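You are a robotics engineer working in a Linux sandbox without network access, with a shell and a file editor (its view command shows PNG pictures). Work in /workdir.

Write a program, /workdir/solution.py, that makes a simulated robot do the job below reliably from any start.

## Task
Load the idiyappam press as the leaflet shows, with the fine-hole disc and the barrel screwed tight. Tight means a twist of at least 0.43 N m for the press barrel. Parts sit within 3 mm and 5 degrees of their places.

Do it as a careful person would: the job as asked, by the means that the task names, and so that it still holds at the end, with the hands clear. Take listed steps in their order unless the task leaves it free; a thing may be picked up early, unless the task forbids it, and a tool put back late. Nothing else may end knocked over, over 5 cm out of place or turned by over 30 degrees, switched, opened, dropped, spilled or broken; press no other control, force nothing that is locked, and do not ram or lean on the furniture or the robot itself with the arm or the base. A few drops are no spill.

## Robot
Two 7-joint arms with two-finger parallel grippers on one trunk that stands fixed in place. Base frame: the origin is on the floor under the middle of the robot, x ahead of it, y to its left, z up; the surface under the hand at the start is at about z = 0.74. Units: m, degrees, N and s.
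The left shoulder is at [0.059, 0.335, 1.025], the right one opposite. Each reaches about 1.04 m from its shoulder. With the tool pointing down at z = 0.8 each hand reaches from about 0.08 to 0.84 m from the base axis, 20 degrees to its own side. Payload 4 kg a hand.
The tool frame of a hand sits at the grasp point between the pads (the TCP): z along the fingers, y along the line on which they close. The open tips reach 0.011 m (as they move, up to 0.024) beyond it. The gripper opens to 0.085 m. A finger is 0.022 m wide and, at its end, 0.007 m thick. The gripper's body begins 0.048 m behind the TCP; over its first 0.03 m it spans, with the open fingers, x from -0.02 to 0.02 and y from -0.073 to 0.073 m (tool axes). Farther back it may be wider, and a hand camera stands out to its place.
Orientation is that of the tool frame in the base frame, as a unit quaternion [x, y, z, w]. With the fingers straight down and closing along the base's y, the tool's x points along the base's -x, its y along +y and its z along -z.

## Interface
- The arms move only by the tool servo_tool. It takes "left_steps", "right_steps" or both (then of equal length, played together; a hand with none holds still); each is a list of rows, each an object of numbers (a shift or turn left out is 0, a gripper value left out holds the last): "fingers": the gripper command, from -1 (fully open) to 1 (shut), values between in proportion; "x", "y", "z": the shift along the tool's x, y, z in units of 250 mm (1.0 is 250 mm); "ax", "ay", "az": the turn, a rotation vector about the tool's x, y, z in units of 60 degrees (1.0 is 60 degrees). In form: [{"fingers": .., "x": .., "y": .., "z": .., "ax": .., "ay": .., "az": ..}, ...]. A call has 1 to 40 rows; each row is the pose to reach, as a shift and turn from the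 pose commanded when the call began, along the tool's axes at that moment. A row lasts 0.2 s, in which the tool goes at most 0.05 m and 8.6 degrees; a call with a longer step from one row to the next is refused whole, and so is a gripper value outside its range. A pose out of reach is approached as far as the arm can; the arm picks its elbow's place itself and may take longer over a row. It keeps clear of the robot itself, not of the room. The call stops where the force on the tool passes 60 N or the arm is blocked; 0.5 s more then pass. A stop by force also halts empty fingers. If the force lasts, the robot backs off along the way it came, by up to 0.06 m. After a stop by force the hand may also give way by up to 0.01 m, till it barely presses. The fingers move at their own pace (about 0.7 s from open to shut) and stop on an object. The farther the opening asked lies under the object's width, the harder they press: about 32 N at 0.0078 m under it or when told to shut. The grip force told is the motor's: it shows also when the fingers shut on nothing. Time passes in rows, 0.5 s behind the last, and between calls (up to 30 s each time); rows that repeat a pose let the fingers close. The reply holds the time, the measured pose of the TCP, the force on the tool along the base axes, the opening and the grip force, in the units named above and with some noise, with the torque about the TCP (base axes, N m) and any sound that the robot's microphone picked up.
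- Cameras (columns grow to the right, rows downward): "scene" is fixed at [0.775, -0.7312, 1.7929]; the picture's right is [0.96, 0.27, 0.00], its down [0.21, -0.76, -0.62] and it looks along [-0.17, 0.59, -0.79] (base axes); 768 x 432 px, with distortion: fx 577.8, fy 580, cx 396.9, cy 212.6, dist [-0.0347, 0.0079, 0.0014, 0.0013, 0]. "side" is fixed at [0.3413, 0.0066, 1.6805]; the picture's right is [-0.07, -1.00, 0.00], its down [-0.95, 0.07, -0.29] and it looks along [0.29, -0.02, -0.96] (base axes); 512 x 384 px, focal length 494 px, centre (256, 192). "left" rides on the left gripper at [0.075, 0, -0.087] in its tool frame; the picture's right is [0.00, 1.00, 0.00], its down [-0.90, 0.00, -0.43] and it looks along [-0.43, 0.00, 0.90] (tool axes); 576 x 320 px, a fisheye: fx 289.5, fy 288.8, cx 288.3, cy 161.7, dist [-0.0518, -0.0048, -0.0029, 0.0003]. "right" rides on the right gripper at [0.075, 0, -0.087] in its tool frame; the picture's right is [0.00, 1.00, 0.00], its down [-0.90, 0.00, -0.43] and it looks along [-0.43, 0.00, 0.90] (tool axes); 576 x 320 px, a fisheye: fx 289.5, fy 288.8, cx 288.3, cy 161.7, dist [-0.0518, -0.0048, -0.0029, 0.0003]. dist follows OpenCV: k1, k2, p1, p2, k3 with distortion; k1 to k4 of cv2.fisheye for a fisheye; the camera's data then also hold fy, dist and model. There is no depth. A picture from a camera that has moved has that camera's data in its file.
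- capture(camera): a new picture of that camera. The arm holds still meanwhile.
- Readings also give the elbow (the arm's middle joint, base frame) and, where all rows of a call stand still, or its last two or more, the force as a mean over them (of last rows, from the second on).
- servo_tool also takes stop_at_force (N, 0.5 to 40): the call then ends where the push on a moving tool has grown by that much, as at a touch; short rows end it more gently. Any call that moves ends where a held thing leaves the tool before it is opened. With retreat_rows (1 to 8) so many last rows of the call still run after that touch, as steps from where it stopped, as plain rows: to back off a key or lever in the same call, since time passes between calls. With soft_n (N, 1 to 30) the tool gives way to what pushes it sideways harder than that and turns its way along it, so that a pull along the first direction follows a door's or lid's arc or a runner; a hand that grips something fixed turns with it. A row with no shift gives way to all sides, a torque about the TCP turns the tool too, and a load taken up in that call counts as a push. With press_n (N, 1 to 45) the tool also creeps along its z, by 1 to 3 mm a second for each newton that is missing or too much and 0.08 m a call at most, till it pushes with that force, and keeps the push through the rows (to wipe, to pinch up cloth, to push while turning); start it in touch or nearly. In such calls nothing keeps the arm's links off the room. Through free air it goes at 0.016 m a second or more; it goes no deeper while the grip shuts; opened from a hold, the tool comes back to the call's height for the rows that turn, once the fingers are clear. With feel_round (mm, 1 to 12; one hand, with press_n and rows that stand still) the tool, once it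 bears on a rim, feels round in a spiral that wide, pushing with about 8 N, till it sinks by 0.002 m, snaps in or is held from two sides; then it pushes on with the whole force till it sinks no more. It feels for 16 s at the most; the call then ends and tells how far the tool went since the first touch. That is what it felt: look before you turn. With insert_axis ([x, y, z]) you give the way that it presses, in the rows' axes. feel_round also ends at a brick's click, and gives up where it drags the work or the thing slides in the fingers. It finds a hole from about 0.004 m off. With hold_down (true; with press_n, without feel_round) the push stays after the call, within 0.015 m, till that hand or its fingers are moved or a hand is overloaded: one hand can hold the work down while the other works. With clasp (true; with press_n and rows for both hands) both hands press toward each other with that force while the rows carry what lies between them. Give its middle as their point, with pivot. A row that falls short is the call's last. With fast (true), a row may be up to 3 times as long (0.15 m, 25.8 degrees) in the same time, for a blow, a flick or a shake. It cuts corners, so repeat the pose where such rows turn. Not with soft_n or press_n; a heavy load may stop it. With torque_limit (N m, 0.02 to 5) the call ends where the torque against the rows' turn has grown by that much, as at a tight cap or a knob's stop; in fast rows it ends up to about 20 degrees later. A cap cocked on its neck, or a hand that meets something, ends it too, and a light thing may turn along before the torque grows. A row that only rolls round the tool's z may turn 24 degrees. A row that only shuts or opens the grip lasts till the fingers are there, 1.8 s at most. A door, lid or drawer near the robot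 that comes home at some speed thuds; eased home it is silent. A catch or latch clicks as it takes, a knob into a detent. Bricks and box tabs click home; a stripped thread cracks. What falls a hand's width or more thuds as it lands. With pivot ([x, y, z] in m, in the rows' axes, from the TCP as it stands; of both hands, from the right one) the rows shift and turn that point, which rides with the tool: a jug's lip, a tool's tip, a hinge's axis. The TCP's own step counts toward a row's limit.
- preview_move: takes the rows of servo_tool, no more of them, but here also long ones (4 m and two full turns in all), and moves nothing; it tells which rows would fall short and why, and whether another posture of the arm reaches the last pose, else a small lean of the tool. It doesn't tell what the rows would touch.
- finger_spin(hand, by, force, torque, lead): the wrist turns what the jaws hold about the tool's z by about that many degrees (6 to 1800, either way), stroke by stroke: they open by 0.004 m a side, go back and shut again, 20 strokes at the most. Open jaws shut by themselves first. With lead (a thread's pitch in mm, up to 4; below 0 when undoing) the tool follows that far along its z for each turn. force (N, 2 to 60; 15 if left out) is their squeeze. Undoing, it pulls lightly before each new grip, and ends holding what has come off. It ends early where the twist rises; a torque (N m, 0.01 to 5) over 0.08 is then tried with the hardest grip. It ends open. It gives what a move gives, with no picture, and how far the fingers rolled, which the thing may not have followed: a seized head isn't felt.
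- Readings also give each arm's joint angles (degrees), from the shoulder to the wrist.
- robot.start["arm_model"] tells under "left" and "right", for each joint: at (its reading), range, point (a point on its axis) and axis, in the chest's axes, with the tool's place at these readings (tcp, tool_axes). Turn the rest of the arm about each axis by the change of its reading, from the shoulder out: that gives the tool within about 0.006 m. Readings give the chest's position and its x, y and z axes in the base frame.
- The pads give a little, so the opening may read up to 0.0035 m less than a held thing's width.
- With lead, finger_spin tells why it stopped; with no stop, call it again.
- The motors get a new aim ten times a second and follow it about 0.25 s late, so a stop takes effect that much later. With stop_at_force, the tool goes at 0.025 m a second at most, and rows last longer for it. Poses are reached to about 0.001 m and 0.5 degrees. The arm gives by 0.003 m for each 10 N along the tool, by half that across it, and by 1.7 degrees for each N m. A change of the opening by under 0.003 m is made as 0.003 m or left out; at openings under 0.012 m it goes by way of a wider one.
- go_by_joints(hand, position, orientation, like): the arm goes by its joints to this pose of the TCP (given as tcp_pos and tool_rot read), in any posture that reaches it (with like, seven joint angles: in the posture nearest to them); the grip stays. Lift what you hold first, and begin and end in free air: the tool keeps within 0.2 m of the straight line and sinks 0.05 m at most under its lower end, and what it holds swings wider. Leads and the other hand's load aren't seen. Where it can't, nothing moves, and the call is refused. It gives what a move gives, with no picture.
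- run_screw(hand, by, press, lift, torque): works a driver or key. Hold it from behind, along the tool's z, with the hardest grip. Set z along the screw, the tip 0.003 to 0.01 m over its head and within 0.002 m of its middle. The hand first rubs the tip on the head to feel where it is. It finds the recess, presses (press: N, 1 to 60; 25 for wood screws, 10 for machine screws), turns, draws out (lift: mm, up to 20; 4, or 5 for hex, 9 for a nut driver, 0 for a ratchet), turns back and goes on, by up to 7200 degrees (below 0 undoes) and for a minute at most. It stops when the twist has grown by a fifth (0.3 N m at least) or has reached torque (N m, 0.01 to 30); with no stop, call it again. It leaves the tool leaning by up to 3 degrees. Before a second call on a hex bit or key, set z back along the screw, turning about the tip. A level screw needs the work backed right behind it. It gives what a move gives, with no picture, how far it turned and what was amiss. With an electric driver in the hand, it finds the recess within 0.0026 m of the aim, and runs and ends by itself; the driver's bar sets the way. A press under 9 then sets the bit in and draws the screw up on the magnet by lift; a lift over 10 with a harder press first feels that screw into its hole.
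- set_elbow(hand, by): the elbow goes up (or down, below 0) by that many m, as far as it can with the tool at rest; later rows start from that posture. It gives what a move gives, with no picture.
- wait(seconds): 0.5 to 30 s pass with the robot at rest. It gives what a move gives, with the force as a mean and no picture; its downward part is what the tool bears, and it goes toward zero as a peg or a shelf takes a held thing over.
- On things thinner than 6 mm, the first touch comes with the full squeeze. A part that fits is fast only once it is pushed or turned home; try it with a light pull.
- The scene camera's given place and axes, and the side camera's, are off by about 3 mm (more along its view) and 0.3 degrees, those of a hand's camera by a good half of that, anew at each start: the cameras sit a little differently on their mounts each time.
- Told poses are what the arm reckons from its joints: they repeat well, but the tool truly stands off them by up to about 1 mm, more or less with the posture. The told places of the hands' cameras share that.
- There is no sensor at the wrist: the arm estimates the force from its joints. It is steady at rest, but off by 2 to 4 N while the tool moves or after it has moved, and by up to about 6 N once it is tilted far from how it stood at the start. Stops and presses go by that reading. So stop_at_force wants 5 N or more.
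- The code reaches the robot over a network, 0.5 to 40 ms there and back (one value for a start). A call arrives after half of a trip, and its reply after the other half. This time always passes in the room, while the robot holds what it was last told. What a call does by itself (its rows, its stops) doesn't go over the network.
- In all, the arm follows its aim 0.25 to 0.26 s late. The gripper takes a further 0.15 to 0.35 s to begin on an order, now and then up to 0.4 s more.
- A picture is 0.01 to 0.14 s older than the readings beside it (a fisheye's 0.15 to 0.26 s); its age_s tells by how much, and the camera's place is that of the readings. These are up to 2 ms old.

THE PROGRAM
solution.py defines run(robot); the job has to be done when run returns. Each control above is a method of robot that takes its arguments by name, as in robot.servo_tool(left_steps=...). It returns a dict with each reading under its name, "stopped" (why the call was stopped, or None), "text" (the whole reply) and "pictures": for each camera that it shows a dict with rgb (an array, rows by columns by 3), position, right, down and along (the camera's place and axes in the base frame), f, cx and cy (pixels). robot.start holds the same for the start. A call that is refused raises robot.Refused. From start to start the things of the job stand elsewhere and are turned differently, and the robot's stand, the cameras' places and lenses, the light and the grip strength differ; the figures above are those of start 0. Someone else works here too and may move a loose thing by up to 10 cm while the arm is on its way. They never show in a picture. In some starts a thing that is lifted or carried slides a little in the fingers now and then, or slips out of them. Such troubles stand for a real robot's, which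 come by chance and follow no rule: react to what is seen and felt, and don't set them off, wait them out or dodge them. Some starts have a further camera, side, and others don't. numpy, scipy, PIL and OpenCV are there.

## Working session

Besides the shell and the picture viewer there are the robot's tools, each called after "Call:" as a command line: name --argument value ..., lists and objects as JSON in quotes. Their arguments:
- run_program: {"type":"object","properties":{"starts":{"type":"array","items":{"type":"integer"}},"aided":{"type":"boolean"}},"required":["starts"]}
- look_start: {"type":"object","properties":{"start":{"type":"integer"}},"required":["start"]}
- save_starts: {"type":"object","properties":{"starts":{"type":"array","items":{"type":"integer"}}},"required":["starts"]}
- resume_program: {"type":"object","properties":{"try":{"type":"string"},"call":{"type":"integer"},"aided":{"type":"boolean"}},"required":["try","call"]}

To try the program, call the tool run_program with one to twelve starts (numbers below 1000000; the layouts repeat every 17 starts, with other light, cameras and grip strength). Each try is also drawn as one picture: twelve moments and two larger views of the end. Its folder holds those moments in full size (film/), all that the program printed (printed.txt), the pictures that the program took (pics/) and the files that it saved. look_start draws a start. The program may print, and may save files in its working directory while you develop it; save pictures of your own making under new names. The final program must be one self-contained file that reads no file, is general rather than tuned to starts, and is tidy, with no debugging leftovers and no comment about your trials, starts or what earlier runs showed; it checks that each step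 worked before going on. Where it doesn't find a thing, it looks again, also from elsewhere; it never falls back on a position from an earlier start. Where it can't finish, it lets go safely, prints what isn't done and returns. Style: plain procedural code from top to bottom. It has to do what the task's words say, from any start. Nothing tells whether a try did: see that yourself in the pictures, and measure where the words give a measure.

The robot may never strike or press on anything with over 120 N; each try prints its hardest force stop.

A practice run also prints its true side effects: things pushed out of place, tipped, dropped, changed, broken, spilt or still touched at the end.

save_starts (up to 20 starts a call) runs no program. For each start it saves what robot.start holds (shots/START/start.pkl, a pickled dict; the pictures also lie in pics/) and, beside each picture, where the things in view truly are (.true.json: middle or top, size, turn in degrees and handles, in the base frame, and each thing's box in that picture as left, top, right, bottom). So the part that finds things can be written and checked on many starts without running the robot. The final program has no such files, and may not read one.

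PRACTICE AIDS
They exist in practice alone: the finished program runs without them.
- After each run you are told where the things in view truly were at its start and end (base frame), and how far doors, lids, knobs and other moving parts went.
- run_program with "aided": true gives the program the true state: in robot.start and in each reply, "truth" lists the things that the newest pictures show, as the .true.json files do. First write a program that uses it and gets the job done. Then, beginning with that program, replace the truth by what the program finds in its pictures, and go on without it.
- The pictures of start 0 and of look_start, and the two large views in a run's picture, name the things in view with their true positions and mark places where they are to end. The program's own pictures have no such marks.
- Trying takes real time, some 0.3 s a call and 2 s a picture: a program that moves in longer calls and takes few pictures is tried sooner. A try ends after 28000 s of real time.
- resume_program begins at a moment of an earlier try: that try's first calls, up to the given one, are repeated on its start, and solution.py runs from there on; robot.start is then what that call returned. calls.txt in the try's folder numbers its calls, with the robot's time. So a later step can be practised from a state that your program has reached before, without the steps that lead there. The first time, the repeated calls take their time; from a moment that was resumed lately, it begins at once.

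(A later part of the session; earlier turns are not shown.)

View /tmp/m.png

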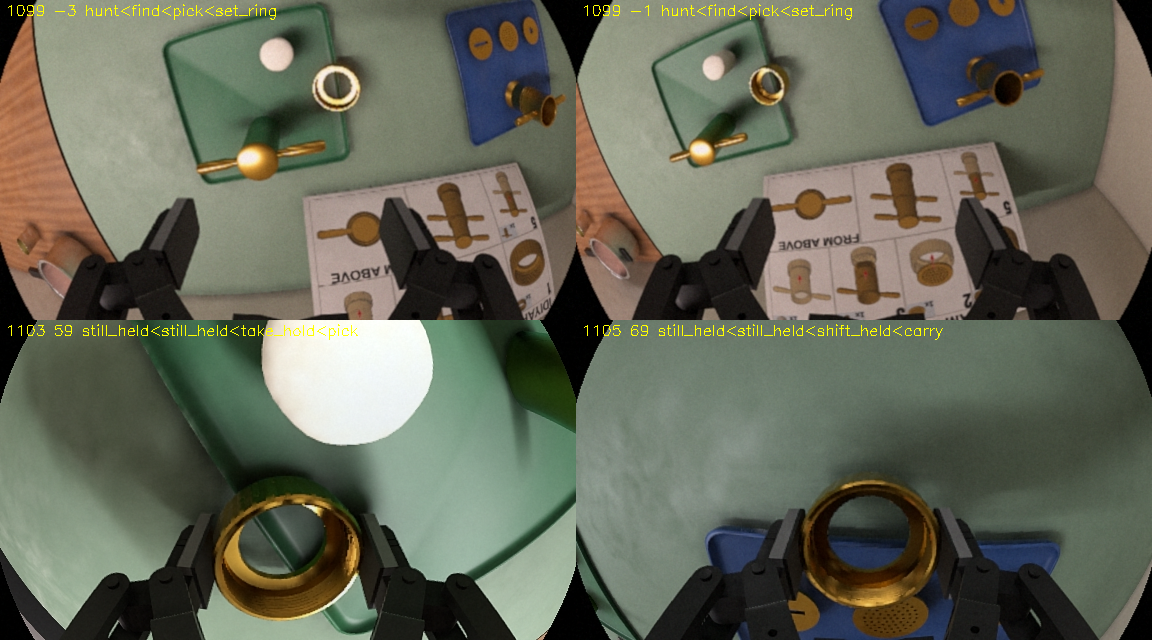

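```bash
cd /workdir; cmp solution.py dev/final_069.py && echo same; wc -l dev/src/*.py; cat dev/build.sh; cat dev/src/job.py
```

```text
same
   183 dev/src/aided1.py
   179 dev/src/aided2.py
    24 dev/src/exp.py
    22 dev/src/exp2.py
    31 dev/src/exp_drop.py
    31 dev/src/exp_drop2.py
    32 dev/src/exp_ring.py
    49 dev/src/hooks.py
   111 dev/src/hooks2.py
   971 dev/src/job.py
   621 dev/src/job_035.py
   824 dev/src/job_040.py
   821 dev/src/job_047.py
   843 dev/src/job_052.py
   845 dev/src/job_054.py
   855 dev/src/job_056.py
   861 dev/src/job_057.py
   861 dev/src/job_057pre.py
   870 dev/src/job_058.py
   874 dev/src/job_063.py
   874 dev/src/job_064.py
   964 dev/src/job_068.py
   951 dev/src/job_069.py
   953 dev/src/job_071.py
   961 dev/src/job_072.py
   157 dev/src/motion.py
   135 dev/src/motion_057.py
   149 dev/src/motion_058.py
   157 dev/src/motion_071.py
   211 dev/src/vision.py
   191 dev/src/vision_038.py
   193 dev/src/vision_040.py
   194 dev/src/vision_057.py
   211 dev/src/vision_071.py
 16209 total
#!/bin/bash
cd /workdir/dev/src; cat motion.py vision.py job.py hooks2.py $@ > /workdir/solution.py; python -m pyflakes /workdir/solution.py 2>/dev/null | head; python -c "exec(open('/workdir/solution.py').read())"


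# ---------------------------------------------------------------- finding the parts

STANDING = np.eye(3)
LYING = np.array([[0.0, 0, 1], [1, 0, 0], [0, 1, 0]])
FLOORS = {'ring': (TABLE,), 'disc': (0.756, 0.743), 'barrel': (0.743,), 'dough': (0.743,), 'plunger': (0.743,), 'press': (0.747,)}
SURVEY = ((0.50, 0.12, 1.00), (0.63, 0.22, 1.04), (0.55, 0.28, 1.08), (0.60, 0.12, 1.10))
SEEN = 0.68


def look(hand):
    picture = dict(now['robot'].capture(camera=hand)['pictures'][hand])
    tool = measured(hand)
    picture['axes'] = np.array([picture['right'], picture['down'], picture['along']], float).T
    picture['position'] = picture['position'] + axes_of(tool) @ now['mount'][hand]
    if hand not in now['table colour']:
        strip = np.stack(np.meshgrid(np.linspace(0.42, 0.47, 8), np.linspace(-0.1, 0.2, 30) * SIDE[hand], [TABLE]), -1)
        u, v = (w.round().astype(int).ravel() for w in project(picture, strip))
        height, width = picture['rgb'].shape[:2]
        now['table colour'][hand] = np.median(picture['rgb'][v.clip(0, height - 1), u.clip(0, width - 1)], 0)
    return prepare(picture, now['table colour'][hand], tool, float(reading(hand, 'finger_gap')))


def centre_of(part):
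    return now['place'][part][0]


def tilt_of(part):
    return np.degrees(np.arccos(np.clip(now['place'][part][1][2, 2], -1, 1)))


def handles_of(part):
    return bearing(now['place'][part][1][:2, 0])


def top_of(part):
    return surface(part, *now['place'][part])[:, 2].max()


def foot_of(part):
    centre, axes = now['place'][part]
    return centre - axes[:, 2] * SHAPE[part]['height'] / 2


def stances(part):
    """The ways in which the part may rest, each as the height of its middle and its axes."""
    shape = SHAPE[part]
    ways = [(floor + shape['height'] / 2, STANDING) for floor in FLOORS[part]]
    if part in ('barrel', 'dough', 'plunger'):
        ways += [(0.742 + shape['side'], turned(yaw) @ LYING) for yaw in range(0, 180 if part == 'dough' else 360, 15)]
    return ways


def fallen(part):
    """Whether the part is off its feet: a roll on its side, or the disc askew or down on the table or tray."""
    if part == 'disc':
        return tilt_of(part) > 7 or centre_of(part)[2] < 0.7505
    return tilt_of(part) > 45


def fine_disc(pictures, discs, close):
    """Of the discs seen, the one with the fine holes, as a list of one or none; the others are noted as spares."""
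    def holes(disc):
        amounts = [fine_holes(picture, *disc[1:]) for picture in pictures]
        doubts = sum(np.linalg.norm((disc[1] - plain)[:2]) < 0.02 for plain in now['plain'])
        return min(amounts) if close else np.mean(amounts) - 0.1 * doubts
    best = max(discs, key=holes)
    if holes(best) < (0.11 if close else 0.09):
        now['plain'] += [best[1]] if close else []
        return []
    others = now['spares'] + [centre for score, centre, _ in discs if score > 0.85]
    now['spares'] = [centre for centre in others if np.linalg.norm((centre - best[1])[:2]) > 0.02]
    now['plain'] += now['spares'] if close else []
    return [best]


def recognise(pictures, part, reach, ways=None, rise=0.003):
    """Update the part's place from the pictures; tell whether it was seen within reach of its last place."""
    last_centre, last_axes = now['place'][part]
    ways = ways or [(last_centre[2], last_axes)]
    others = [centre_of(other)[:2] for other in now['place'] if other not in (part, 'ring') and reach > 0.05]
    tip = 5 if part == 'disc' and len(pictures) == 2 and (len(ways) > 1 or fallen(part)) else 0
    rise = 0.0005 if part == 'dough' else rise
    found = []
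    for _, centre, axes in search(pictures, part, ways, last_centre, reach)[:8]:
        lying, handled = axes[2, 2] < 0.5, 'handle' in SHAPE[part]
        turn = (3, 3, 5) if lying and handled else (tip, tip, 5 * (lying or handled))
        centre, axes = fit(pictures, part, centre, axes, slack((0.01, 0.01, rise), turn))
        score = match(pictures, part, centre, axes)
        least = SEEN - 0.13 * (lying and handled and reach < 0.05)
        if score > least and all(np.linalg.norm(centre[:2] - xy) > 0.02 for xy in others):
            found.append((score, centre, axes))
    if found and part == 'disc':
        found = fine_disc(pictures, found, reach < 0.05)
    if found:
        now['place'][part] = max(found, key=lambda item: item[0])[1:]
        now['pictures'] = pictures
    return bool(found)


def not_table(values):
    return (values[..., CLEAR] > 0.5) & ((np.abs(values[..., GOLD]) > 0.25) | (np.abs(values[..., WHITE]) > 0.55))


def bare_places(pictures, radius):
    """Places within the hands' reach where the pictures show nothing but table this far round."""
    places = np.stack(np.meshgrid(np.arange(0.39, 0.7, 0.02), np.arange(-0.34, 0.35, 0.02)), -1).reshape(-1, 2)
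    patch = np.vstack([circle(share * radius, TABLE, 20) for share in (0.3, 0.65, 1)])
    values = np.array([colours_at(picture, np.c_[places, np.zeros(len(places))][:, None] + patch) for picture in pictures])
    return places[np.mean(not_table(values).any(0) | (values[..., CLEAR] <= 0.5).all(0), 1) < 0.04]


def survey():
    """Find all the parts and the free room on the table."""
    pictures, parts = [], ('plunger', 'barrel', 'dough', 'ring', 'disc')
    for hand in SIDE:
        take_posture(hand, pose_of((0.52, 0.17 * SIDE[hand]), 1.0, 0))
    for x, y, z in SURVEY:
        for hand in SIDE:
            move(hand, pose_of((x, y * SIDE[hand]), z, 0), gap=OPEN)
            pictures.append(look(hand))
        for part in parts:
            if len(pictures) >= 4 and part not in now['place']:
                now['place'][part] = np.array([0.6, 0.0, TABLE]), STANDING
                if not recognise(pictures[-4:], part, 0.45, stances(part)[:1]):
                    del now['place'][part]
        if len(now['place']) == len(parts):
            now['bare'] = bare_places(pictures[:4], 0.04)
            return
    raise RuntimeError('not found: ' + ', '.join(part for part in parts if part not in now['place']))


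def hunt(hand, part):
    """Look round the part's last place from several sides."""
    last = centre_of(part)
    pictures = []
    for dx, dy, z, reach in ((0.02, -0.03, 0.97, 0), (-0.02, 0.06, 1.0, 0.14), (0.04, -0.06, 1.02, 0.2),
                             (-0.08, 0.0, 1.05, 0.3), (0.0, 0.12, 1.08, 0.4), (0.0, -0.12, 1.08, 0.4)):
        xy = np.clip(last[0] + dx, 0.45, 0.66), last[1] + dy
        travel(hand, pose_of(xy, z, 10 * SIDE[hand]))
        pictures = pictures[-1:] + [look(hand)]
        if reach and recognise(pictures, part, reach, stances(part)):
            return
    raise RuntimeError(f'the {part} is not to be found')


def view(hand, part, yaw, gap=None, aside=(0.0, 0.0)):
    """Take a picture from where the camera looks nearly straight down on the part."""
    centre, axes = now['place'][part]
    xy = centre[:2] + axes[:2, 2] * SHAPE[part]['height'] / 4 + 0.035 * heading(yaw) + aside
    pose = pose_of(xy, max(0.885, top_of(part) + 0.05), yaw)
    pose[:2] -= 0.0015 * in_reach(hand, pose)[4:]
    travel(hand, pose, gap)
    return look(hand)


def find(hand, part, yaw=None, gap=None):
    """Look at the part from close above; where it is not at its last place, hunt for it."""
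    for _ in range(4):
        picture = view(hand, part, grasp_pose(hand, part)[3] if yaw is None else yaw, gap)
        if recognise([picture], part, 0.015):
            return picture
        hunt(hand, part)
    raise RuntimeError(f'the {part} cannot be made out')


def calibrate(hand, yaws):
    """Work out how the hand's camera sits on its mount from views of the ring out of opposite directions."""
    make_way(hand)
    for _ in range(3):
        find(hand, 'ring', yaws[0], OPEN)
        centre = np.r_[centre_of('ring')[:2], TABLE + 0.011]
        rows, places = [], []
        for yaw, aside in ((yaws[0], 0.06), (yaws[0], -0.06), (yaws[1], 0.06), (yaws[1], -0.06)):
            travel(hand, pose_of(centre[:2] + 0.03 * heading(yaw) + aside * heading(yaw + 90), 0.83, yaw), height=0.83)
            picture = look(hand)
            seen = fit([picture], 'ring', centre, STANDING, slack((0.01, 0.01, 0)), (8, 6, 4, 3, 2, 1.5, 1.2, 1.2))[0]
            sight = seen - picture['position']
            onto_table = np.eye(3)[:2] - np.outer(sight[:2] / sight[2], UP)
            rows.append(np.hstack([np.eye(2), -onto_table @ axes_of(measured(hand))]))
            places.append(seen[:2])
        solution = np.linalg.lstsq(np.vstack(rows), np.concatenate(places), rcond=None)[0]
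        if np.abs(np.vstack(rows) @ solution - np.concatenate(places)).max() < 0.001:
            now['mount'][hand] = now['mount'][hand] + solution[2:]
            now['place']['ring'] = np.r_[solution[:2], centre[2]], STANDING
            return
    raise RuntimeError(f'the {hand} camera cannot be checked')


# ---------------------------------------------------------------- keeping clear of things

GRIP = {
    'ring': dict(depth=-0.0015, open=OPEN, shut=0.0, width=0.058, yaw=30, hand=None),
    'disc': dict(depth=-0.0165, open=0.070, shut=0.044, width=0.049, yaw=80, hand='left'),
    'barrel': dict(depth=0.017, open=0.080, shut=0.0, width=0.050, yaw=60, hand='left'),
    'dough': dict(depth=0.0075, open=0.045, shut=None, width=0.03495, yaw=30, hand='right'),
    'plunger': dict(depth=0.017, open=0.075, shut=0.0, width=0.042, yaw=60, hand='right'),
}
# The lowest and highest that the middles of these parts can be when they stand on the table or a tray.
RESTING = {'ring': (0.751, 0.754), 'dough': (0.766, 0.770)}
HANDLE_OFFSET = 32
CARRY_HEIGHT = 0.764


def surface(part, centre, axes):
    """Points spread over the part."""
    shape = SHAPE[part]
    heights = np.linspace(-0.5, 0.5, 2 + int(shape['height'] / 0.02)) * shape['height']
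    points = [circle(shape['side'], z, 16) for z in heights]
    if 'handle' in shape:
        points += [circle(0.006, x, 4)[:, ::-1] + shape['handle'] * UP for x in np.linspace(-0.075, 0.075, 16)]
    return centre + np.vstack(points) @ axes.T


def obstacles(*left_out):
    clouds = [surface(part, *place) for part, place in now['place'].items() if part not in left_out]
    return np.vstack(clouds + [surface('disc', spare, STANDING) for spare in now['spares']] + [np.zeros((1, 3))])


def tray_edges(xy):
    """Points round this place, at the height of a tray's edge, where the last look showed no bare table."""
    points = np.vstack([circle(radius, TABLE + 0.01, 60) for radius in (0.042, 0.05, 0.058)]) + np.r_[xy, 0]
    return points[not_table(colours_at(now['pictures'][0], points))]


def room(pose, gap, points, held=None):
    """Least distance of the points from the hand coming down to this pose, and from the part that it carries."""
    x, y, z = ((points - pose[:3]) @ axes_of(pose)).T
    y, tip = np.abs(y), tip_length(gap)
    boxes = ((0.0, 0.011, gap / 2 + 0.012, tip), (0.0, 0.02, gap / 2 + 0.033, tip - 0.042),
             (0.0, 0.022, 0.064 + gap / 9, -0.048), (0.03, 0.07, 0.04, -0.065))
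    least = min(np.linalg.norm(np.maximum([np.abs(x - middle) - half_x, y - half_y, z - end], 0), axis=0).min()
                for middle, half_x, half_y, end in boxes)
    if held:
        offset, frame = now['held']
        x, y, z = ((points - pose[:3] - axes_of(pose) @ offset) @ axes_of(pose) @ frame).T
        least = min(least, np.hypot(x, y).min() - SHAPE[held]['side'])
        if 'handle' in SHAPE[held]:
            beyond = [np.abs(x) - 0.075, np.abs(y) - 0.006, SHAPE[held]['handle'] - 0.03 - z]
            least = min(least, np.linalg.norm(np.maximum(beyond, 0), axis=0).min())
    return least


def pinch_yaw(xy):
    """A heading at which the fingers get down beside a disc that lies flat: along a tray's edge and clear of the parts."""
    offsets, points = now['bare'] - xy, obstacles('disc')
    free = bearing(np.exp(-np.linalg.norm(offsets, axis=1) / 0.02) @ unit(offsets))
    yaws = free + 45 * now['misses'] + np.array([0, 20, -20, 40, -40, 60, -60, 90])
    return max(yaws, key=lambda yaw: min(room(pose_of(xy, 0.76, yaw), GRIP['disc']['open'], points), 0.003))


def grasp_pose(hand, part, near_yaw=None):
    """The way of taking the part that leaves the hand most room; after a miss, rather from another side."""
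    centre, axes = now['place'][part]
    grip, shape = GRIP[part], SHAPE[part]
    wanted = (grip['yaw'] + 45 * (now['misses'] % 3)) * SIDE[hand] if near_yaw is None else near_yaw
    middle = np.clip(centre[2], *RESTING[part]) if part in RESTING else centre[2]
    if fallen(part) and tilt_of(part) > 5.5 + (4 * now['misses'] if now['misses'] % 2 else 0):
        yaws = bearing(-axes[:2, 2]) + np.arange(-720, 721, 360 if 'handle' in shape else 180)
        poses = [pose_of(centre[:2] + 0.006 * (unit(axes[:2, 2]) if part == 'disc' else -heading(yaw)), 0.771, yaw)
                 for yaw in yaws if -30 <= yaw * SIDE[hand] <= 330]
    else:
        yaws = wanted + np.arange(-180, 181, 10)
        if fallen(part):
            yaws = pinch_yaw(centre[:2]) + np.arange(-1080, 1081, 180)
        if 'handle' in shape:
            yaws = handles_of(part) + np.add.outer(np.arange(-540, 541, 180), [-HANDLE_OFFSET, HANDLE_OFFSET]).ravel()
        poses = [pose_of(centre, middle + shape['height'] / 2 - grip['depth'], yaw) for yaw in yaws if 0 <= yaw * SIDE[hand] <= 290]
    points = np.vstack([obstacles(part), tray_edges(centre[:2])]) if part == 'ring' else obstacles(part)
    weight = 0.00005 if near_yaw is None else 0.0002
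    return max((in_reach(hand, pose) for pose in poses),
               key=lambda pose: min(room(pose, grip['open'], points), 0.018) - weight * abs(pose[3] - wanted))


def travel(hand, goal, gap=None, height=0.885):
    """Go up, across and down to the goal."""
    start = now['aim'][hand]
    height = max([height] + [top_of(part) + 0.045 for part in now['place'] if top_of(part) > 0.87])
< truncated lines 319-665 >
    below = bool(now['held']) and foot_of(part)[2] < z
    now['held'], now['place'][part] = held, place
    return below


def insert(hand, part, target, deepest, deep_enough):
    """Lower the held part into the target; where it lands on the rim, try a little aside and measure again."""
    for attempt in range(4):
        if not bring_over(hand, part, target):
            return False
        above = now['aim'][hand].copy()
        tries = 6 if attempt or part == 'barrel' else 0
        for aside in [np.zeros(3)] + list(circle(0.001 * (1 + attempt / 2), 0, 6)[:tries]):
            move(hand, above + np.r_[aside, 0, 0, 0], 0.03)
            foot = lower(hand, part, centre_of(target)[:2] + aside[:2], deepest, 0.005 if part == 'disc' else 0.01)
            if foot < deep_enough or foot_seen_below(hand, part, deep_enough):
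                return True
            move(hand, pose_of(now['aim'][hand], above[2], above[3], above[4:]), 0.03)
        if not shift_held(hand, part, beside(target, above[3]), foot_of(part)[2], above[3]):
            return False
    return False


def load(part, target, deepest, deep_enough, is_in):
    """Put the part into the target and see that it is there; give the hand that did it."""
    for _ in range(20):
        hand = hand_for(part)
        pick(hand, part)
        if insert(hand, part, target, deepest, deep_enough):
            glide(hand, shifted(hand, 0.001))
            now['place'][part] = np.r_[centre_of(target)[:2], deepest + SHAPE[part]['height'] / 2], turned(handles_of(part))
            release(hand, GRIP[part]['width'] + (0.018 if 'handle' in SHAPE[part] else 0.008))
        else:
            put_down(hand, part)
        if np.linalg.norm((centre_of(part) - centre_of(target))[:2]) < 0.07 and is_in(hand):
            return hand
        hunt(hand, part)
    raise RuntimeError(f'the {part} does not go into the {target}')


def overhang(picture):
    """The offset from the ring's middle of a disc that juts out over its rim."""
    grid = np.array([circle(radius, TABLE + 0.022, 72) for radius in np.arange(0.033, 0.075, 0.002)])
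    values = colours_at(picture, grid + np.r_[centre_of('ring')[:2], 0])
    gold = (values[..., GOLD] > 0.4) & (values[..., CLEAR] > 0.5)
    if gold[0].sum() < 5:
        return np.zeros(2)
    points = grid[np.cumprod(gold, 0) > 0][:, :2]
    way = unit(points.mean(0))
    return way * (np.max(points @ way) - 0.023)


def draw_disc_in(hand, direction):
    """Lay a fingertip on a disc that lies on this side of the ring's rim, and draw it inward."""
    ring, yaw, gap = centre_of('ring'), nearest(direction + 90, 120 * SIDE[hand], 180), 0.047
    travel(hand, pose_of(ring, TABLE + 0.04 + tip_length(gap), yaw), gap)
    touch_down(hand, pose_of(ring, TABLE + 0.018 + tip_length(gap), yaw), 0.008)
    glide(hand, now['aim'][hand] - np.r_[0.008 * heading(direction), 0.0005, 0, 0, 0], 0.01)
    move(hand, shifted(hand, 0.02), 0.03)


def draw_ring_away(hand, direction):
    """Slide the ring from under a disc that leans on this side of it."""
    pose = pose_of(centre_of('ring'), TABLE + 0.0235, nearest(direction, 120 * SIDE[hand], 180))
    travel(hand, pose_of(pose, pose[2] + 0.04, pose[3]), OPEN)
    if close_on(hand, 'ring', pose):
        move(hand, pose + np.r_[-0.025 * heading(direction), 0.001, 0, 0, 0], 0.03)
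        centre_of('ring')[:2] = now['aim'][hand][:2]
    release(hand, OPEN)


def pull_out_disc(hand, direction):
    """Raise a disc that is wedged in the ring by its high edge on this side, pinch it, and tip it over on the table."""
    ring, gap, aside = centre_of('ring')[:2], 0.03, np.array([0.0, SIDE[hand]])
    yaw = nearest(direction + 90, 120 * SIDE[hand], 180)
    path = [pose_of(ring + (pad - gap / 2) * heading(direction), TABLE + z + tip_length(gap), yaw)
            for pad, z in ((0.031, 0.04), (0.031, 0.0232), (0.021, 0.0232), (0.012, 0.032), (0.0, 0.039), (0.0, 0.033))]
    travel(hand, path[0], gap)
    for pose in path[1:]:
        move(hand, pose, 0.015)
    fingers(hand, 0.0)
    move(hand, shifted(hand, 0.035), 0.04)
    pose = pose_of(ring + 0.06 * aside, path[-1][2] + 0.001, 180 * SIDE[hand])
    move(hand, pose + [0, 0, 0.034, 0, 0, 0], 0.05)
    touch_down(hand, pose, 0.015)
    fingers(hand, 0.02)
    move(hand, now['aim'][hand] + np.r_[0.045 * aside, 0.004, 0, 0, 0], 0.03)


def height_in_ring(hand, offset):
    """How high over the table the shut fingertips are stopped at this offset from the ring's middle."""
    return feel_height(hand, centre_of('ring')[:2] + offset, 0.0, TABLE + 0.035, TABLE + 0.008) - TABLE


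def disc_is_in(hand):
    """Whether the disc lies flat in the ring; one that rests on the rim is first helped in or off."""
    yaw = GRIP['disc']['yaw'] * SIDE[hand]
    for _ in range(12):
        centre_of('ring')[2] = TABLE + 0.011
        picture = view(hand, 'ring', yaw, OPEN)
        seen = recognise([picture], 'ring', 0.015, rise=0.0)
        offset = overhang(picture)
        distance = np.linalg.norm(offset)
        if 0 < distance < 0.03:
            draw_disc_in(hand, bearing(offset))
        elif not seen:
            hunt(hand, 'ring')
        elif distance:
            draw_ring_away(hand, bearing(offset))
        elif height_in_ring(hand, 0.0) > 0.012:
            pull_out_disc(hand, bearing(sum(height_in_ring(hand, point) * point for point in circle(0.006, 0, 3)[:, :2])))
        else:
            seat = np.r_[centre_of('ring')[:2], TABLE + 0.005]
            golden = np.median(colours_at(picture, seat + circle(0.01, 0, 24))[..., GOLD]) > 0.4
            return golden and fine_holes(picture, seat, STANDING) > 0.12
    raise RuntimeError('the disc does not lie flat')


def dough_is_in(hand):
    """Whether the barrel's rim is free and the dough shows down in its bore."""
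    picture = find(hand, 'press', now['aim'][hand][3])
    centre_of('press')[2] = SEATED
    top = np.r_[centre_of('press')[:2], TABLE + 0.058]
    values = colours_at(picture, top + circle(0.006, 0, 24))
    return np.median(values[..., WHITE]) > -0.16 and np.median(values[..., GOLD]) < 0.55


def stands_in(hand, part, target, z):
    """Whether the part stands in the target's middle with its own middle at this height."""
    last = now['place'][part]
    now['place'][part] = np.r_[centre_of(target)[:2], z], last[1]
    across = heading(handles_of(part) + 90)
    pictures = [view(hand, part, now['aim'][hand][3], aside=side * 0.07 * across) for side in (-1, 1)]
    if recognise(pictures, part, 0.008):
        off = centre_of(part) - np.r_[centre_of(target)[:2], z]
        if np.linalg.norm(off[:2]) < 0.004 and abs(off[2]) < 0.0055:
            return True
    now['place'][part] = last
    return False


# ---------------------------------------------------------------- screwing the barrel down

SCREW_OFFSET = 48
SIDEWAYS_JOINTS = (0, 35, 0, 125, 90, -60, -15)
SEATED = TABLE + 0.0535
PITCH = 0.002


def grip_barrel(depth):
    """Take the barrel's top with the left hand, the fingers just behind its handles."""
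    for _ in range(4):
        yaw = nearest(handles_of('press') - SCREW_OFFSET, 200, 180)
        travel('left', pose_of(centre_of('press'), 0.88, yaw), 0.07, height=0.88)
        if not recognise([look('left')], 'press', 0.015, rise=0.0):
            z = centre_of('press')[2]
            hunt('left', 'press')
            centre_of('press')[2] = z
            continue
        yaw = nearest(handles_of('press') - SCREW_OFFSET, yaw, 180)
        move('left', pose_of(centre_of('press'), 0.87, yaw))
        if move('left', pose_of(centre_of('press'), top_of('press') - depth, yaw), stop_at_force=10):
            if abs(fingers('left', 0) - GRIP['barrel']['width']) < 0.003:
                return
        release('left', 0.07)
    raise RuntimeError('the barrel cannot be gripped for screwing')


def let_go_of_barrel(z):
    tool = measured('left')
    play('left', [shifted('left', 0.005)] * 4, 0.066)
    now['place']['press'] = np.r_[tool[:2], z], turned(tool[3] + SCREW_OFFSET)
    move('left', pose_of(tool, 0.88, tool[3]), 0.1)


def run_down(degrees):
    """Turn the barrel by so many degrees and on till its rim is felt to be down, pressing so that the table holds the ring."""
    for _ in range(14):
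        grip_barrel(0.028)
        turn = now['aim']['left'][3] - 90
        glide('left', shifted('left', dyaw=-turn), spin=60, press_n=20)
        let_go_of_barrel(max(SEATED, centre_of('press')[2] - PITCH * turn / 360))
        degrees -= turn
        if degrees < 0:
            rim = feel_height('left', centre_of('press'), 0.04, TABLE + 0.117, TABLE + 0.097)
            centre_of('press')[2] = max(SEATED, rim - SHAPE['press']['height'] / 2)
            if centre_of('press')[2] < SEATED + 0.0025:
                return
    raise RuntimeError('the barrel does not go down its thread')


def turn_tight():
    """Turn the gripped barrel in small steps; give the greatest twist that was held."""
    twists = []
    play('left', [shifted('left')] * 6, press_n=20)
    for _ in range(14):
        play('left', [shifted('left', dyaw=-2.0)] * 3, press_n=20)
        twists.append(reading('left', 'moment')[2])
        if len(twists) > 1 and np.mean(twists[-2:]) > 0.85:
            break
    glide('left', shifted('left', dyaw=2.0 * max(twists[-1], 0)))
    return np.convolve(twists, [0.5, 0.5], 'valid').max()


def tighten(spot):
    """Hold the ring with the right hand and turn the barrel with the left; give the twist reached."""
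    grip_barrel(0.019)
    xy = now['aim']['left'][:2] if np.linalg.norm(now['aim']['left'][:2] - spot) < 0.03 else spot
    move('left', pose_of(xy, now['aim']['left'][2], 266), 0.04)
    ring = measured('left')[:2]
    approach = [sideways(ring, z, -100, 65, back) for z, back in ((0.95, 0.2), (0.8, 0.09), (0.763, 0.05))]
    fingers('right', OPEN)
    take_posture('right', approach[0], SIDEWAYS_JOINTS)
    move('right', approach[1])
    move('right', approach[2], 0.05)
    twist = 0.0
    if move('right', sideways(ring, 0.762, -100, 65, 0.005), stop_at_force=10) and fingers('right', 0) > 0.054:
        twist = turn_tight()
    let_go_of_barrel(SEATED)
    fingers('right', OPEN)
    move('right', approach[2], 0.05)
    move('right', approach[1])
    move('right', approach[0])
    take_posture('right', parked('right'))
    return twist


# ---------------------------------------------------------------- the steps of the leaflet

def work_spot():
    """A bare piece of the table that both hands reach well."""
    places = [np.array([0.45, y]) for y in np.linspace(-0.04, 0.04, 5)]
    return max(places, key=lambda xy: np.sum(np.linalg.norm(now['bare'] - xy, axis=1) < 0.045) - 50 * abs(xy[1]))


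def set_ring():
    spot = work_spot()
    for _ in range(10):
        if np.linalg.norm(centre_of('ring')[:2] - spot) < 0.015:
            centre_of('ring')[2] = TABLE + 0.011
            return
        hand = hand_for('ring')
        pick(hand, 'ring')
        if carry(hand, 'ring', spot, now['aim'][hand][3]):
            lower(hand, 'ring', spot, TABLE - 0.003)
            now['place']['ring'] = np.r_[spot, TABLE + 0.011], STANDING
            release(hand, OPEN)
        else:
            put_down(hand, 'ring')
        find(hand, 'ring', now['aim'][hand][3])
    raise RuntimeError('the ring does not get to the work place')


def check_cameras():
    calibrate('right', (-210, -30))
    calibrate('left', (260, 80))
    set_ring()


def load_disc():
    load('disc', 'ring', TABLE + 0.02, TABLE + 0.03, disc_is_in)
    del now['place']['disc']
    set_ring()


def load_barrel():
    load('barrel', 'ring', TABLE + 0.006, TABLE + 0.018, lambda hand: stands_in(hand, 'barrel', 'ring', TABLE + 0.0595))
    centre, axes = now['place'].pop('barrel')
    now['place']['press'] = np.r_[centre[:2], TABLE + 0.0595], axes
    del now['place']['ring']


def screw_barrel():
    make_way('left')
    for degrees, enough in ((1170, 0.65), (170, 0.6), (340, 0.52)):
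        run_down(degrees)
        twist = tighten(work_spot())
        if twist > enough:
            print(f'The barrel is tight, at a twist of {twist:.2f} N m.')
            return
    raise RuntimeError('the barrel does not get tight')


def load_dough():
    load('dough', 'press', TABLE + 0.078, TABLE + 0.096, dough_is_in)
    del now['place']['dough']


def plunger_is_in(hand):
    return stands_in(hand, 'plunger', 'press', TABLE + 0.1065)


def load_plunger():
    """Rest the plunger on the dough and turn its handles into line with the barrel's."""
    hand = load('plunger', 'press', TABLE + 0.0595, TABLE + 0.07, plunger_is_in)
    for _ in range(4):
        now['place']['press'] = fit(now['pictures'], 'press', *now['place']['press'], slack((0.001, 0.001, 0), (0, 0, 2)))
        askew = nearest(handles_of('press') - handles_of('plunger'), 0, 180)
        if abs(askew) < 2:
            return
        pose = grasp_pose(hand, 'plunger', now['aim'][hand][3])
        travel(hand, pose_of(pose, top_of('plunger') + 0.03, pose[3]), GRIP['plunger']['open'], top_of('plunger') + 0.03)
        if close_on(hand, 'plunger', pose):
            glide(hand, shifted(hand, 0.001, askew))
            now['place']['plunger'] = centre_of('plunger'), turned(handles_of('plunger') + askew)
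        release(hand, 0.06)
        if not plunger_is_in(hand):
            break
    raise RuntimeError("the plunger does not rest in line with the barrel's handles")


def clear_hands():
    """Let go of everything and take both hands away."""
    if now['held']:
        put_down(*now['holder'])
    for hand in sorted(now['aim'], key=lambda hand: -now['aim'][hand][2]):
        pose = now['aim'][hand]
        if pose[2] < 0.86:
            fingers(hand, min(reading(hand, 'finger_gap') + 0.016, OPEN))
            move(hand, pose - np.r_[0.06 * axes_of(pose)[:, 2], 0, 0, 0], 0.05)
        travel(hand, parked(hand))


STEPS = (('finding the parts', survey), ('setting out the ring', set_ring), ('checking the cameras', check_cameras),
         ('laying the fine-hole disc in the ring', load_disc), ('setting the barrel in the ring', load_barrel),
         ('screwing the barrel tight', screw_barrel), ('putting in the dough', load_dough),
         ('resting the plunger on the dough', load_plunger))


def run(robot):
    now.update(robot=robot, reply=robot.start, aim={}, place={}, spares=[], plain=[], misses=0, held=None,
               mount={hand: np.zeros(3) for hand in SIDE})
    now['table colour'] = {}
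    for number, (_, step) in enumerate(STEPS):
        try:
            step()
        except (RuntimeError, ValueError, robot.Refused) as reason:
            print(f'Stopped: {reason}. Not done: ' + '; '.join(name for name, _ in STEPS[number:]) + '.')
            break
    else:
        print('The press is loaded.')
    try:
        clear_hands()
    except robot.Refused as reason:
        print(f'Stopped: {reason}. Not done: taking the hands away.')
```

```bash
cd /workdir; sed -n 315,670p dev/src/job.py
```

```text
SWING_YAW = {'left': 50, 'right': -80}


def set_dough_gap(hand):
    """Set the fingers a little under the dough's width, so that they slide on to it without squeezing.

    They stop on a coarse grid of openings, which shifts when they go by way of a narrow one.
    """
    wanted = GRIP['dough']['width']
    for between in (0.044,) + (0.0, 0.003, 0.006) * 4:
        fingers(hand, between)
        fingers(hand, 0.044)
        gap = fingers(hand, wanted)
        if abs(gap - wanted) < 0.00042 and abs(fingers(hand, gap + 0.001) - gap) < 0.0003:
            return True
    return False


def slide_on_dough(hand, pose):
    """Go down over the dough in short steps as long as it gives way easily; tell whether that got deep enough."""
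    start = now['aim'][hand].copy()
    if not (move(hand, shifted(hand, 0.012)) and set_dough_gap(hand) and move(hand, start, 0.05)):
        return False
    forces = []
    for step in np.linspace(start, pose, 17)[1:]:
        glide(hand, step, 0.008)
        forces.append(reading(hand, 'contact_force')[2])
        if forces[-1] - np.mean(forces[:3]) > 5.2:
            break
    return measured(hand)[2] - tip_length(GRIP['dough']['width']) < centre_of('dough')[2] + 0.002


def pinch_up_disc(hand, pose):
    """Feel for the ground beside a fallen disc and shut the fingertips along it."""
    fingers(hand, 0.056)
    touch_down(hand, pose_of(pose, 0.757, pose[3], pose[4:]), 0.005)
    now['aim'][hand][2] = measured(hand)[2]
    if now['aim'][hand][2] - tip_length(0.056) > centre_of('disc')[2] + 0.005:
        return 0.0
    glide(hand, shifted(hand, 0.001))
    return fingers(hand, GRIP['disc']['shut'])


def close_on(hand, part, pose):
    """Go down and take the part; tell whether the fingers have it."""
    grip = GRIP[part]
    if part == 'dough':
        return slide_on_dough(hand, pose)
    if part == 'disc' and fallen(part):
        gap = pinch_up_disc(hand, pose)
    elif move(hand, pose, stop_at_force=8) or fallen(part):
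        gap = fingers(hand, grip['shut'])
    else:
        return False
    return abs(gap - grip['width']) < 0.003


def pick(hand, part):
    """Take the part by its top; where it has fallen over, set it upright first."""
    grip = GRIP[part]
    now['misses'] = 0
    for _ in range(12):
        above = find(hand, part, gap=grip['open'])
        pose = grasp_pose(hand, part)
        travel(hand, pose_of(pose, top_of(part) + 0.033, pose[3]), grip['open'])
        if not recognise([above, look(hand)], part, 0.008):
            hunt(hand, part)
            continue
        pose = grasp_pose(hand, part, pose[3])
        if fallen(part) and abs(pose[3] - now['aim'][hand][3]) > 15:
            travel(hand, pose_of(pose, top_of(part) + 0.033, pose[3]))
        move(hand, in_reach(hand, pose_of(pose, top_of(part) + 0.03, pose[3])))
        now['source'] = centre_of(part)[:2]
        lying = tilt_of(part) > 45
        if not (close_on(hand, part, pose) and (lying or take_hold(hand, part))):
            now['misses'] += 1
            release(hand, grip['open'])
        elif lying:
            stand_up(hand, part)
        elif part == 'disc' and tilt_of(part) > 7:
            now['source'] = None
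            put_down(hand, part)
        else:
            return
        hunt(hand, part)
    raise RuntimeError(f'the {part} cannot be picked up')


def take_hold(hand, part):
    """Note how the part sits in the fingers, which have centred it between them, and check that."""
    centre, axes = now['place'][part]
    tool = measured(hand)
    offset, frame = axes_of(tool).T @ (centre - tool[:3]), axes_of(tool).T @ axes
    frame = Rotation.align_vectors([unit(frame[:, 2] * [1, 0, 1])], [frame[:, 2]])[0].as_matrix() @ frame
    now['grip'] = now['held'] = offset * [1, 0, 1], frame
    now['holder'] = hand, part
    return still_held(hand, part)


def likeliest_hold(picture, part, tool):
    """Of the ways in which the part may have slid, tipped and turned in the fingers, the one that the picture shows."""
    frame, (offset, turn) = axes_of(tool), now['grip']
    long, handled = SHAPE[part]['height'] > 0.05, 'handle' in SHAPE[part]
    slides, shifts, tips = (values.ravel() for values in np.meshgrid(
        np.arange(0, 0.04 if long else 0.005, 0.002), np.arange(-3, 4) * 0.003 if handled else [0.0],
        np.arange(-30, 31, 3) if long else [0]))
    tipped = Rotation.from_rotvec(np.outer(tips, [0, 1, 0]), degrees=True).as_matrix()
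    centres = tool[:3] + (tipped @ (offset + np.c_[shifts, 0 * shifts, slides])[..., None])[..., 0] @ frame.T
    axes = frame @ tipped @ turn
    cost = 2 * slides + 10 * abs(shifts) + 0.004 * abs(tips)
    kept = np.argsort(cost - match([picture], part, centres, axes, handles=False))[:250]
    kept, twists = (values.ravel() for values in np.meshgrid(kept, np.arange(-28, 29, 4) if handled else [0]))
    axes = axes[kept] @ turned(twists)
    best = np.argmax(match([picture], part, centres[kept], axes) - cost[kept] - 0.004 * abs(twists))
    return centres[kept[best]], axes[best]


def still_held(hand, part):
    """Measure how the part now sits in the fingers; tell whether it can be carried on."""
    picture, tool = look(hand), measured(hand)
    frame, (offset, turn) = axes_of(tool), now['grip']
    give = slack((0.002, 0.002, 0.002), (0.5, 2, 3) if 'handle' in SHAPE[part] else (0.3, 1, 0), frame)
    starts = (tool[:3] + frame @ offset, frame @ turn), likeliest_hold(picture, part, tool)
    fits = [fit([picture], part, *start, give, (3, 2, 1.5, 1.2, 1.2, 1.2)) for start in starts]
    scores = [match([picture], part, *place) for place in fits]
    centre, axes = fits[int(scores[1] > scores[0] + 0.04)]
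    now['pictures'] = [picture]
    seen = max(scores) > (0.35 if part == 'dough' else 0.55)
    felt = reading(hand, 'finger_gap') > GRIP[part]['width'] - 0.003
    if not felt or not (seen or 'handle' in SHAPE[part]):
        now['held'] = None
        return False
    if seen:
        now['held'] = frame.T @ (centre - tool[:3]), frame.T @ axes
    now['place'][part] = tool[:3] + frame @ now['held'][0], frame @ now['held'][1]
    return now['held'][0][2] - offset[2] < 0.011 and now['held'][1][:, 2] @ turn[:, 2] > np.cos(np.radians(9))


def holding_pose(hand, part, xy, z, yaw):
    """The hand's pose that sets the held part upright with its foot at this place."""
    offset, frame = now['held']
    axis = axes_of(pose_of(xy, z, yaw)) @ frame[:, 2]
    lean = np.degrees(np.arctan2(axis[:2], axis[2]))
    pose = pose_of(xy, z, yaw, lean if np.linalg.norm(lean) > 0.7 else (0, 0))
    return in_reach(hand, pose, offset - frame[:, 2] * SHAPE[part]['height'] / 2)


def route(hand, part, xy, z, yaw):
    """Waypoints (x, y, yaw) for the foot of the held part that lead round the other things."""
    start, goal = np.r_[foot_of(part)[:2], now['aim'][hand][3]], np.r_[xy, yaw]
    points, step = obstacles(part), 0.03 if SHAPE[part]['height'] > 0.05 else 0.06
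    below = holding_pose(hand, part, xy, z, yaw)[2]
    shifts = sorted(((dx, dy) for dx in np.arange(-5, 6) * 0.03 for dy in np.arange(-5, 6) * 0.03), key=np.linalg.norm)
    best = None
    for shift in shifts:
        via = (start + goal) / 2 + np.r_[shift, 0]
        lengths = np.linalg.norm((via - start)[:2]), np.linalg.norm((goal - via)[:2])
        if not 0.38 < via[0] < 0.76 or (best and sum(lengths) > best[0]):
            continue
        paths = [np.vstack([np.linspace(a, b, 1 + max(1, int(np.ceil(length / size))))[1:]
                            for a, b, length in ((start, via, lengths[0]), (via, goal, lengths[1]))]) for size in (0.01, step)]
        cramp = sum(max(0, 0.015 - room(pose_of(p, below, p[2]), GRIP[part]['width'], points, part)) for p in paths[0])
        if best is None or sum(lengths) + 10 * cramp < best[0]:
            best = sum(lengths) + 10 * cramp, paths[1]
    return best[1] if best else [goal]


def shift_held(hand, part, xy, z, yaw, speed=0.08):
    for _ in range(3):
        arrived = move(hand, holding_pose(hand, part, xy, z, yaw), speed)
        if not still_held(hand, part):
            return False
        if arrived:
            return True
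    return False


def carry(hand, part, xy, yaw):
    """Carry the part low over the table, looking at it on the way."""
    z = CARRY_HEIGHT + (0.004 if part == 'disc' else 0)
    if foot_of(part)[2] > z + 0.03:
        z = max(foot_of(part)[2], 0.85)
    if not shift_held(hand, part, foot_of(part)[:2], z, now['aim'][hand][3], 0.04):
        return False
    return all(shift_held(hand, part, point[:2], z, point[2]) for point in route(hand, part, xy, z, yaw))


def touch_down(hand, goal, speed):
    """Go down to the goal or until the tool bears on something."""
    for _ in range(2):
        before = reading(hand, 'contact_force')[2]
        if glide(hand, goal, speed, stop_at_force=5) or reading(hand, 'contact_force')[2] > before + 3:
            break


def feel_height(hand, xy, gap, high, low):
    """The height between these two at which the fingertips, at this opening, are stopped over this place."""
    tip = tip_length(gap)
    above = pose_of(xy, high + tip, now['aim'][hand][3])
    travel(hand, above, gap, above[2])
    touch_down(hand, pose_of(xy, low + tip, above[3]), 0.015)
    height = measured(hand)[2] - tip
    move(hand, above, 0.06)
    return height


def lower(hand, part, xy, z, speed=0.01):
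    """Lower the held part until it touches or its foot is at z; give the height that the foot has come to."""
    goal = holding_pose(hand, part, xy, z, now['aim'][hand][3])
    touch_down(hand, goal, speed)
    return z + measured(hand)[2] - goal[2]


def release(hand, gap, rise=0.045):
    fingers(hand, gap)
    now['held'] = None
    move(hand, in_reach(hand, shifted(hand, rise)), 0.06)


def free_place(hand, part):
    """The nearest level place with room for the held part and the hand."""
    places = list(now['bare']) + ([] if now['source'] is None else [now['source']])
    points, yaw = obstacles(part), now['aim'][hand][3]
    for xy in sorted(places, key=lambda xy: np.linalg.norm(xy - foot_of(part)[:2])):
        pose = holding_pose(hand, part, xy, TABLE, yaw)
        upright = axes_of(pose)[2] @ now['held'][1][:, 2] > np.cos(np.radians(6))
        if upright and room(pose, GRIP[part]['width'] + 0.016, points, part) > 0.008:
            return xy
    return foot_of(part)[:2]


def put_down(hand, part):
    """Stand the part down, if the fingers still have it, and let go."""
    for _ in range(3):
        if not now['held']:
            break
        now['grip'] = now['held']
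        xy = free_place(hand, part)
        if np.linalg.norm(xy - foot_of(part)[:2]) < 0.008 or carry(hand, part, xy, now['aim'][hand][3]):
            break
    if now['held']:
        foot = foot_of(part)
        move(hand, holding_pose(hand, part, foot[:2], min(foot[2] + 0.002, CARRY_HEIGHT), now['aim'][hand][3]), 0.03)
        lower(hand, part, foot[:2], TABLE - 0.002 if part != 'dough' else TABLE + 0.001, 0.015)
    now['place'][part] = np.r_[now['aim'][hand][:2], FLOORS[part][-1] + SHAPE[part]['height'] / 2], turned(handles_of(part))
    release(hand, GRIP[part]['width'] + 0.016)


def sideways(xy, z, yaw, lean, back=0.0):
    """A pose with the fingers swung up toward the level, the camera above them."""
    return pose_of(xy + back * heading(yaw), z, yaw, -lean * heading(yaw))


def stand_up(hand, part):
    """Swing the hand over with the part that it has taken lying, and set that on its foot."""
    points, yaw = obstacles(part), SWING_YAW[hand]
    places = [np.array([x, y * SIDE[hand]]) for x in (0.41, 0.44) for y in (0.14, 0.16, 0.18)]
    xy = max(places, key=lambda xy: min(room(sideways(xy, 0.78, yaw, 80, -0.03), OPEN, points), 0.04) - 0.1 * abs(xy[1]))
    now['place'][part] = np.r_[xy, TABLE + SHAPE[part]['height'] / 2], STANDING
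    move(hand, in_reach(hand, pose_of(now['aim'][hand], 0.9, now['aim'][hand][3])), 0.08)
    travel(hand, pose_of(xy, 0.9, yaw))
    for z, lean in ((0.88, 45), (0.86, 65), (centre_of(part)[2] + 0.035, 80)):
        move(hand, sideways(xy, z, yaw, lean), 0.06)
        tuck_elbow(hand)
    touch_down(hand, sideways(xy, centre_of(part)[2] + 0.009, yaw, 80), 0.015)
    fingers(hand, GRIP[part]['width'] + 0.025)
    for z, lean in ((now['aim'][hand][2] + 0.005, 80), (0.88, 45), (0.9, 0)):
        move(hand, sideways(xy, z, yaw, lean, 0.06), 0.05)


# ---------------------------------------------------------------- putting one part into another

def yaw_over(hand, part, target):
    if part != 'plunger':
        return GRIP[part]['yaw'] * SIDE[hand]
    own = bearing((DOWN @ now['held'][1])[:2, 0])
    return nearest(handles_of(target) - own, 90 * SIDE[hand], 180)


def beside(target, yaw):
    return centre_of(target)[:2] + (0.105 if target == 'press' else 0.085) * heading(yaw)


def ring_hangs_on_barrel():
    centre, axes = now['place']['barrel']
    return match(now['pictures'], 'ring', centre - 0.0485 * axes[:, 2], axes) > 0.25


def bring_over(hand, part, target):
    """Bring the held part's foot just over the target's mouth."""
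    for _ in range(3):
        centre = centre_of(target)
        mouth = top_of(target) + (0.011 if part == 'disc' else 0.008)
        yaw = yaw_over(hand, part, target)
        if not (carry(hand, part, beside(target, yaw), yaw) and shift_held(hand, part, beside(target, yaw), mouth, yaw)
                and shift_held(hand, part, centre[:2] + 0.055 * heading(yaw), mouth, yaw)):
            return False
        if recognise(now['pictures'], target, 0.012, rise=0.0) or (part == 'barrel' and ring_hangs_on_barrel()):
            return move(hand, holding_pose(hand, part, centre_of(target), mouth, yaw_over(hand, part, target)), 0.05)
        if not recognise(now['pictures'], target, 0.07, rise=0.0):
            hunt(hand, target)
        centre_of(target)[2] = centre[2]
        if not still_held(hand, part):
            return False
    return False


def foot_seen_below(hand, part, z):
    """Whether the held part has slid in the fingers so that its foot is below z after all."""
    held, place = now['held'], now['place'][part]
    still_held(hand, part)
    below = bool(now['held']) and foot_of(part)[2] < z
    now['held'], now['place'][part] = held, place
    return below


def insert(hand, part, target, deepest, deep_enough):
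    """Lower the held part into the target; where it lands on the rim, try a little aside and measure again."""
    for attempt in range(4):
        if not bring_over(hand, part, target):
            return False
        above = now['aim'][hand].copy()
        tries = 6 if attempt or part == 'barrel' else 0
        for aside in [np.zeros(3)] + list(circle(0.001 * (1 + attempt / 2), 0, 6)[:tries]):
            move(hand, above + np.r_[aside, 0, 0, 0], 0.03)
            foot = lower(hand, part, centre_of(target)[:2] + aside[:2], deepest, 0.005 if part == 'disc' else 0.01)
            if foot < deep_enough or foot_seen_below(hand, part, deep_enough):
                return True
            move(hand, pose_of(now['aim'][hand], above[2], above[3], above[4:]), 0.03)
        if not shift_held(hand, part, beside(target, above[3]), foot_of(part)[2], above[3]):
            return False
    return False


def load(part, target, deepest, deep_enough, is_in):
    """Put the part into the target and see that it is there; give the hand that did it."""
    for _ in range(20):
        hand = hand_for(part)
        pick(hand, part)
        if insert(hand, part, target, deepest, deep_enough):
            glide(hand, shifted(hand, 0.001))
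            now['place'][part] = np.r_[centre_of(target)[:2], deepest + SHAPE[part]['height'] / 2], turned(handles_of(part))
            release(hand, GRIP[part]['width'] + (0.018 if 'handle' in SHAPE[part] else 0.008))
        else:
            put_down(hand, part)
        if np.linalg.norm((centre_of(part) - centre_of(target))[:2]) < 0.07 and is_in(hand):
            return hand
        hunt(hand, part)
    raise RuntimeError(f'the {part} does not go into the {target}')


def overhang(picture):
    """The offset from the ring's middle of a disc that juts out over its rim."""
    grid = np.array([circle(radius, TABLE + 0.022, 72) for radius in np.arange(0.033, 0.075, 0.002)])
    values = colours_at(picture, grid + np.r_[centre_of('ring')[:2], 0])
```

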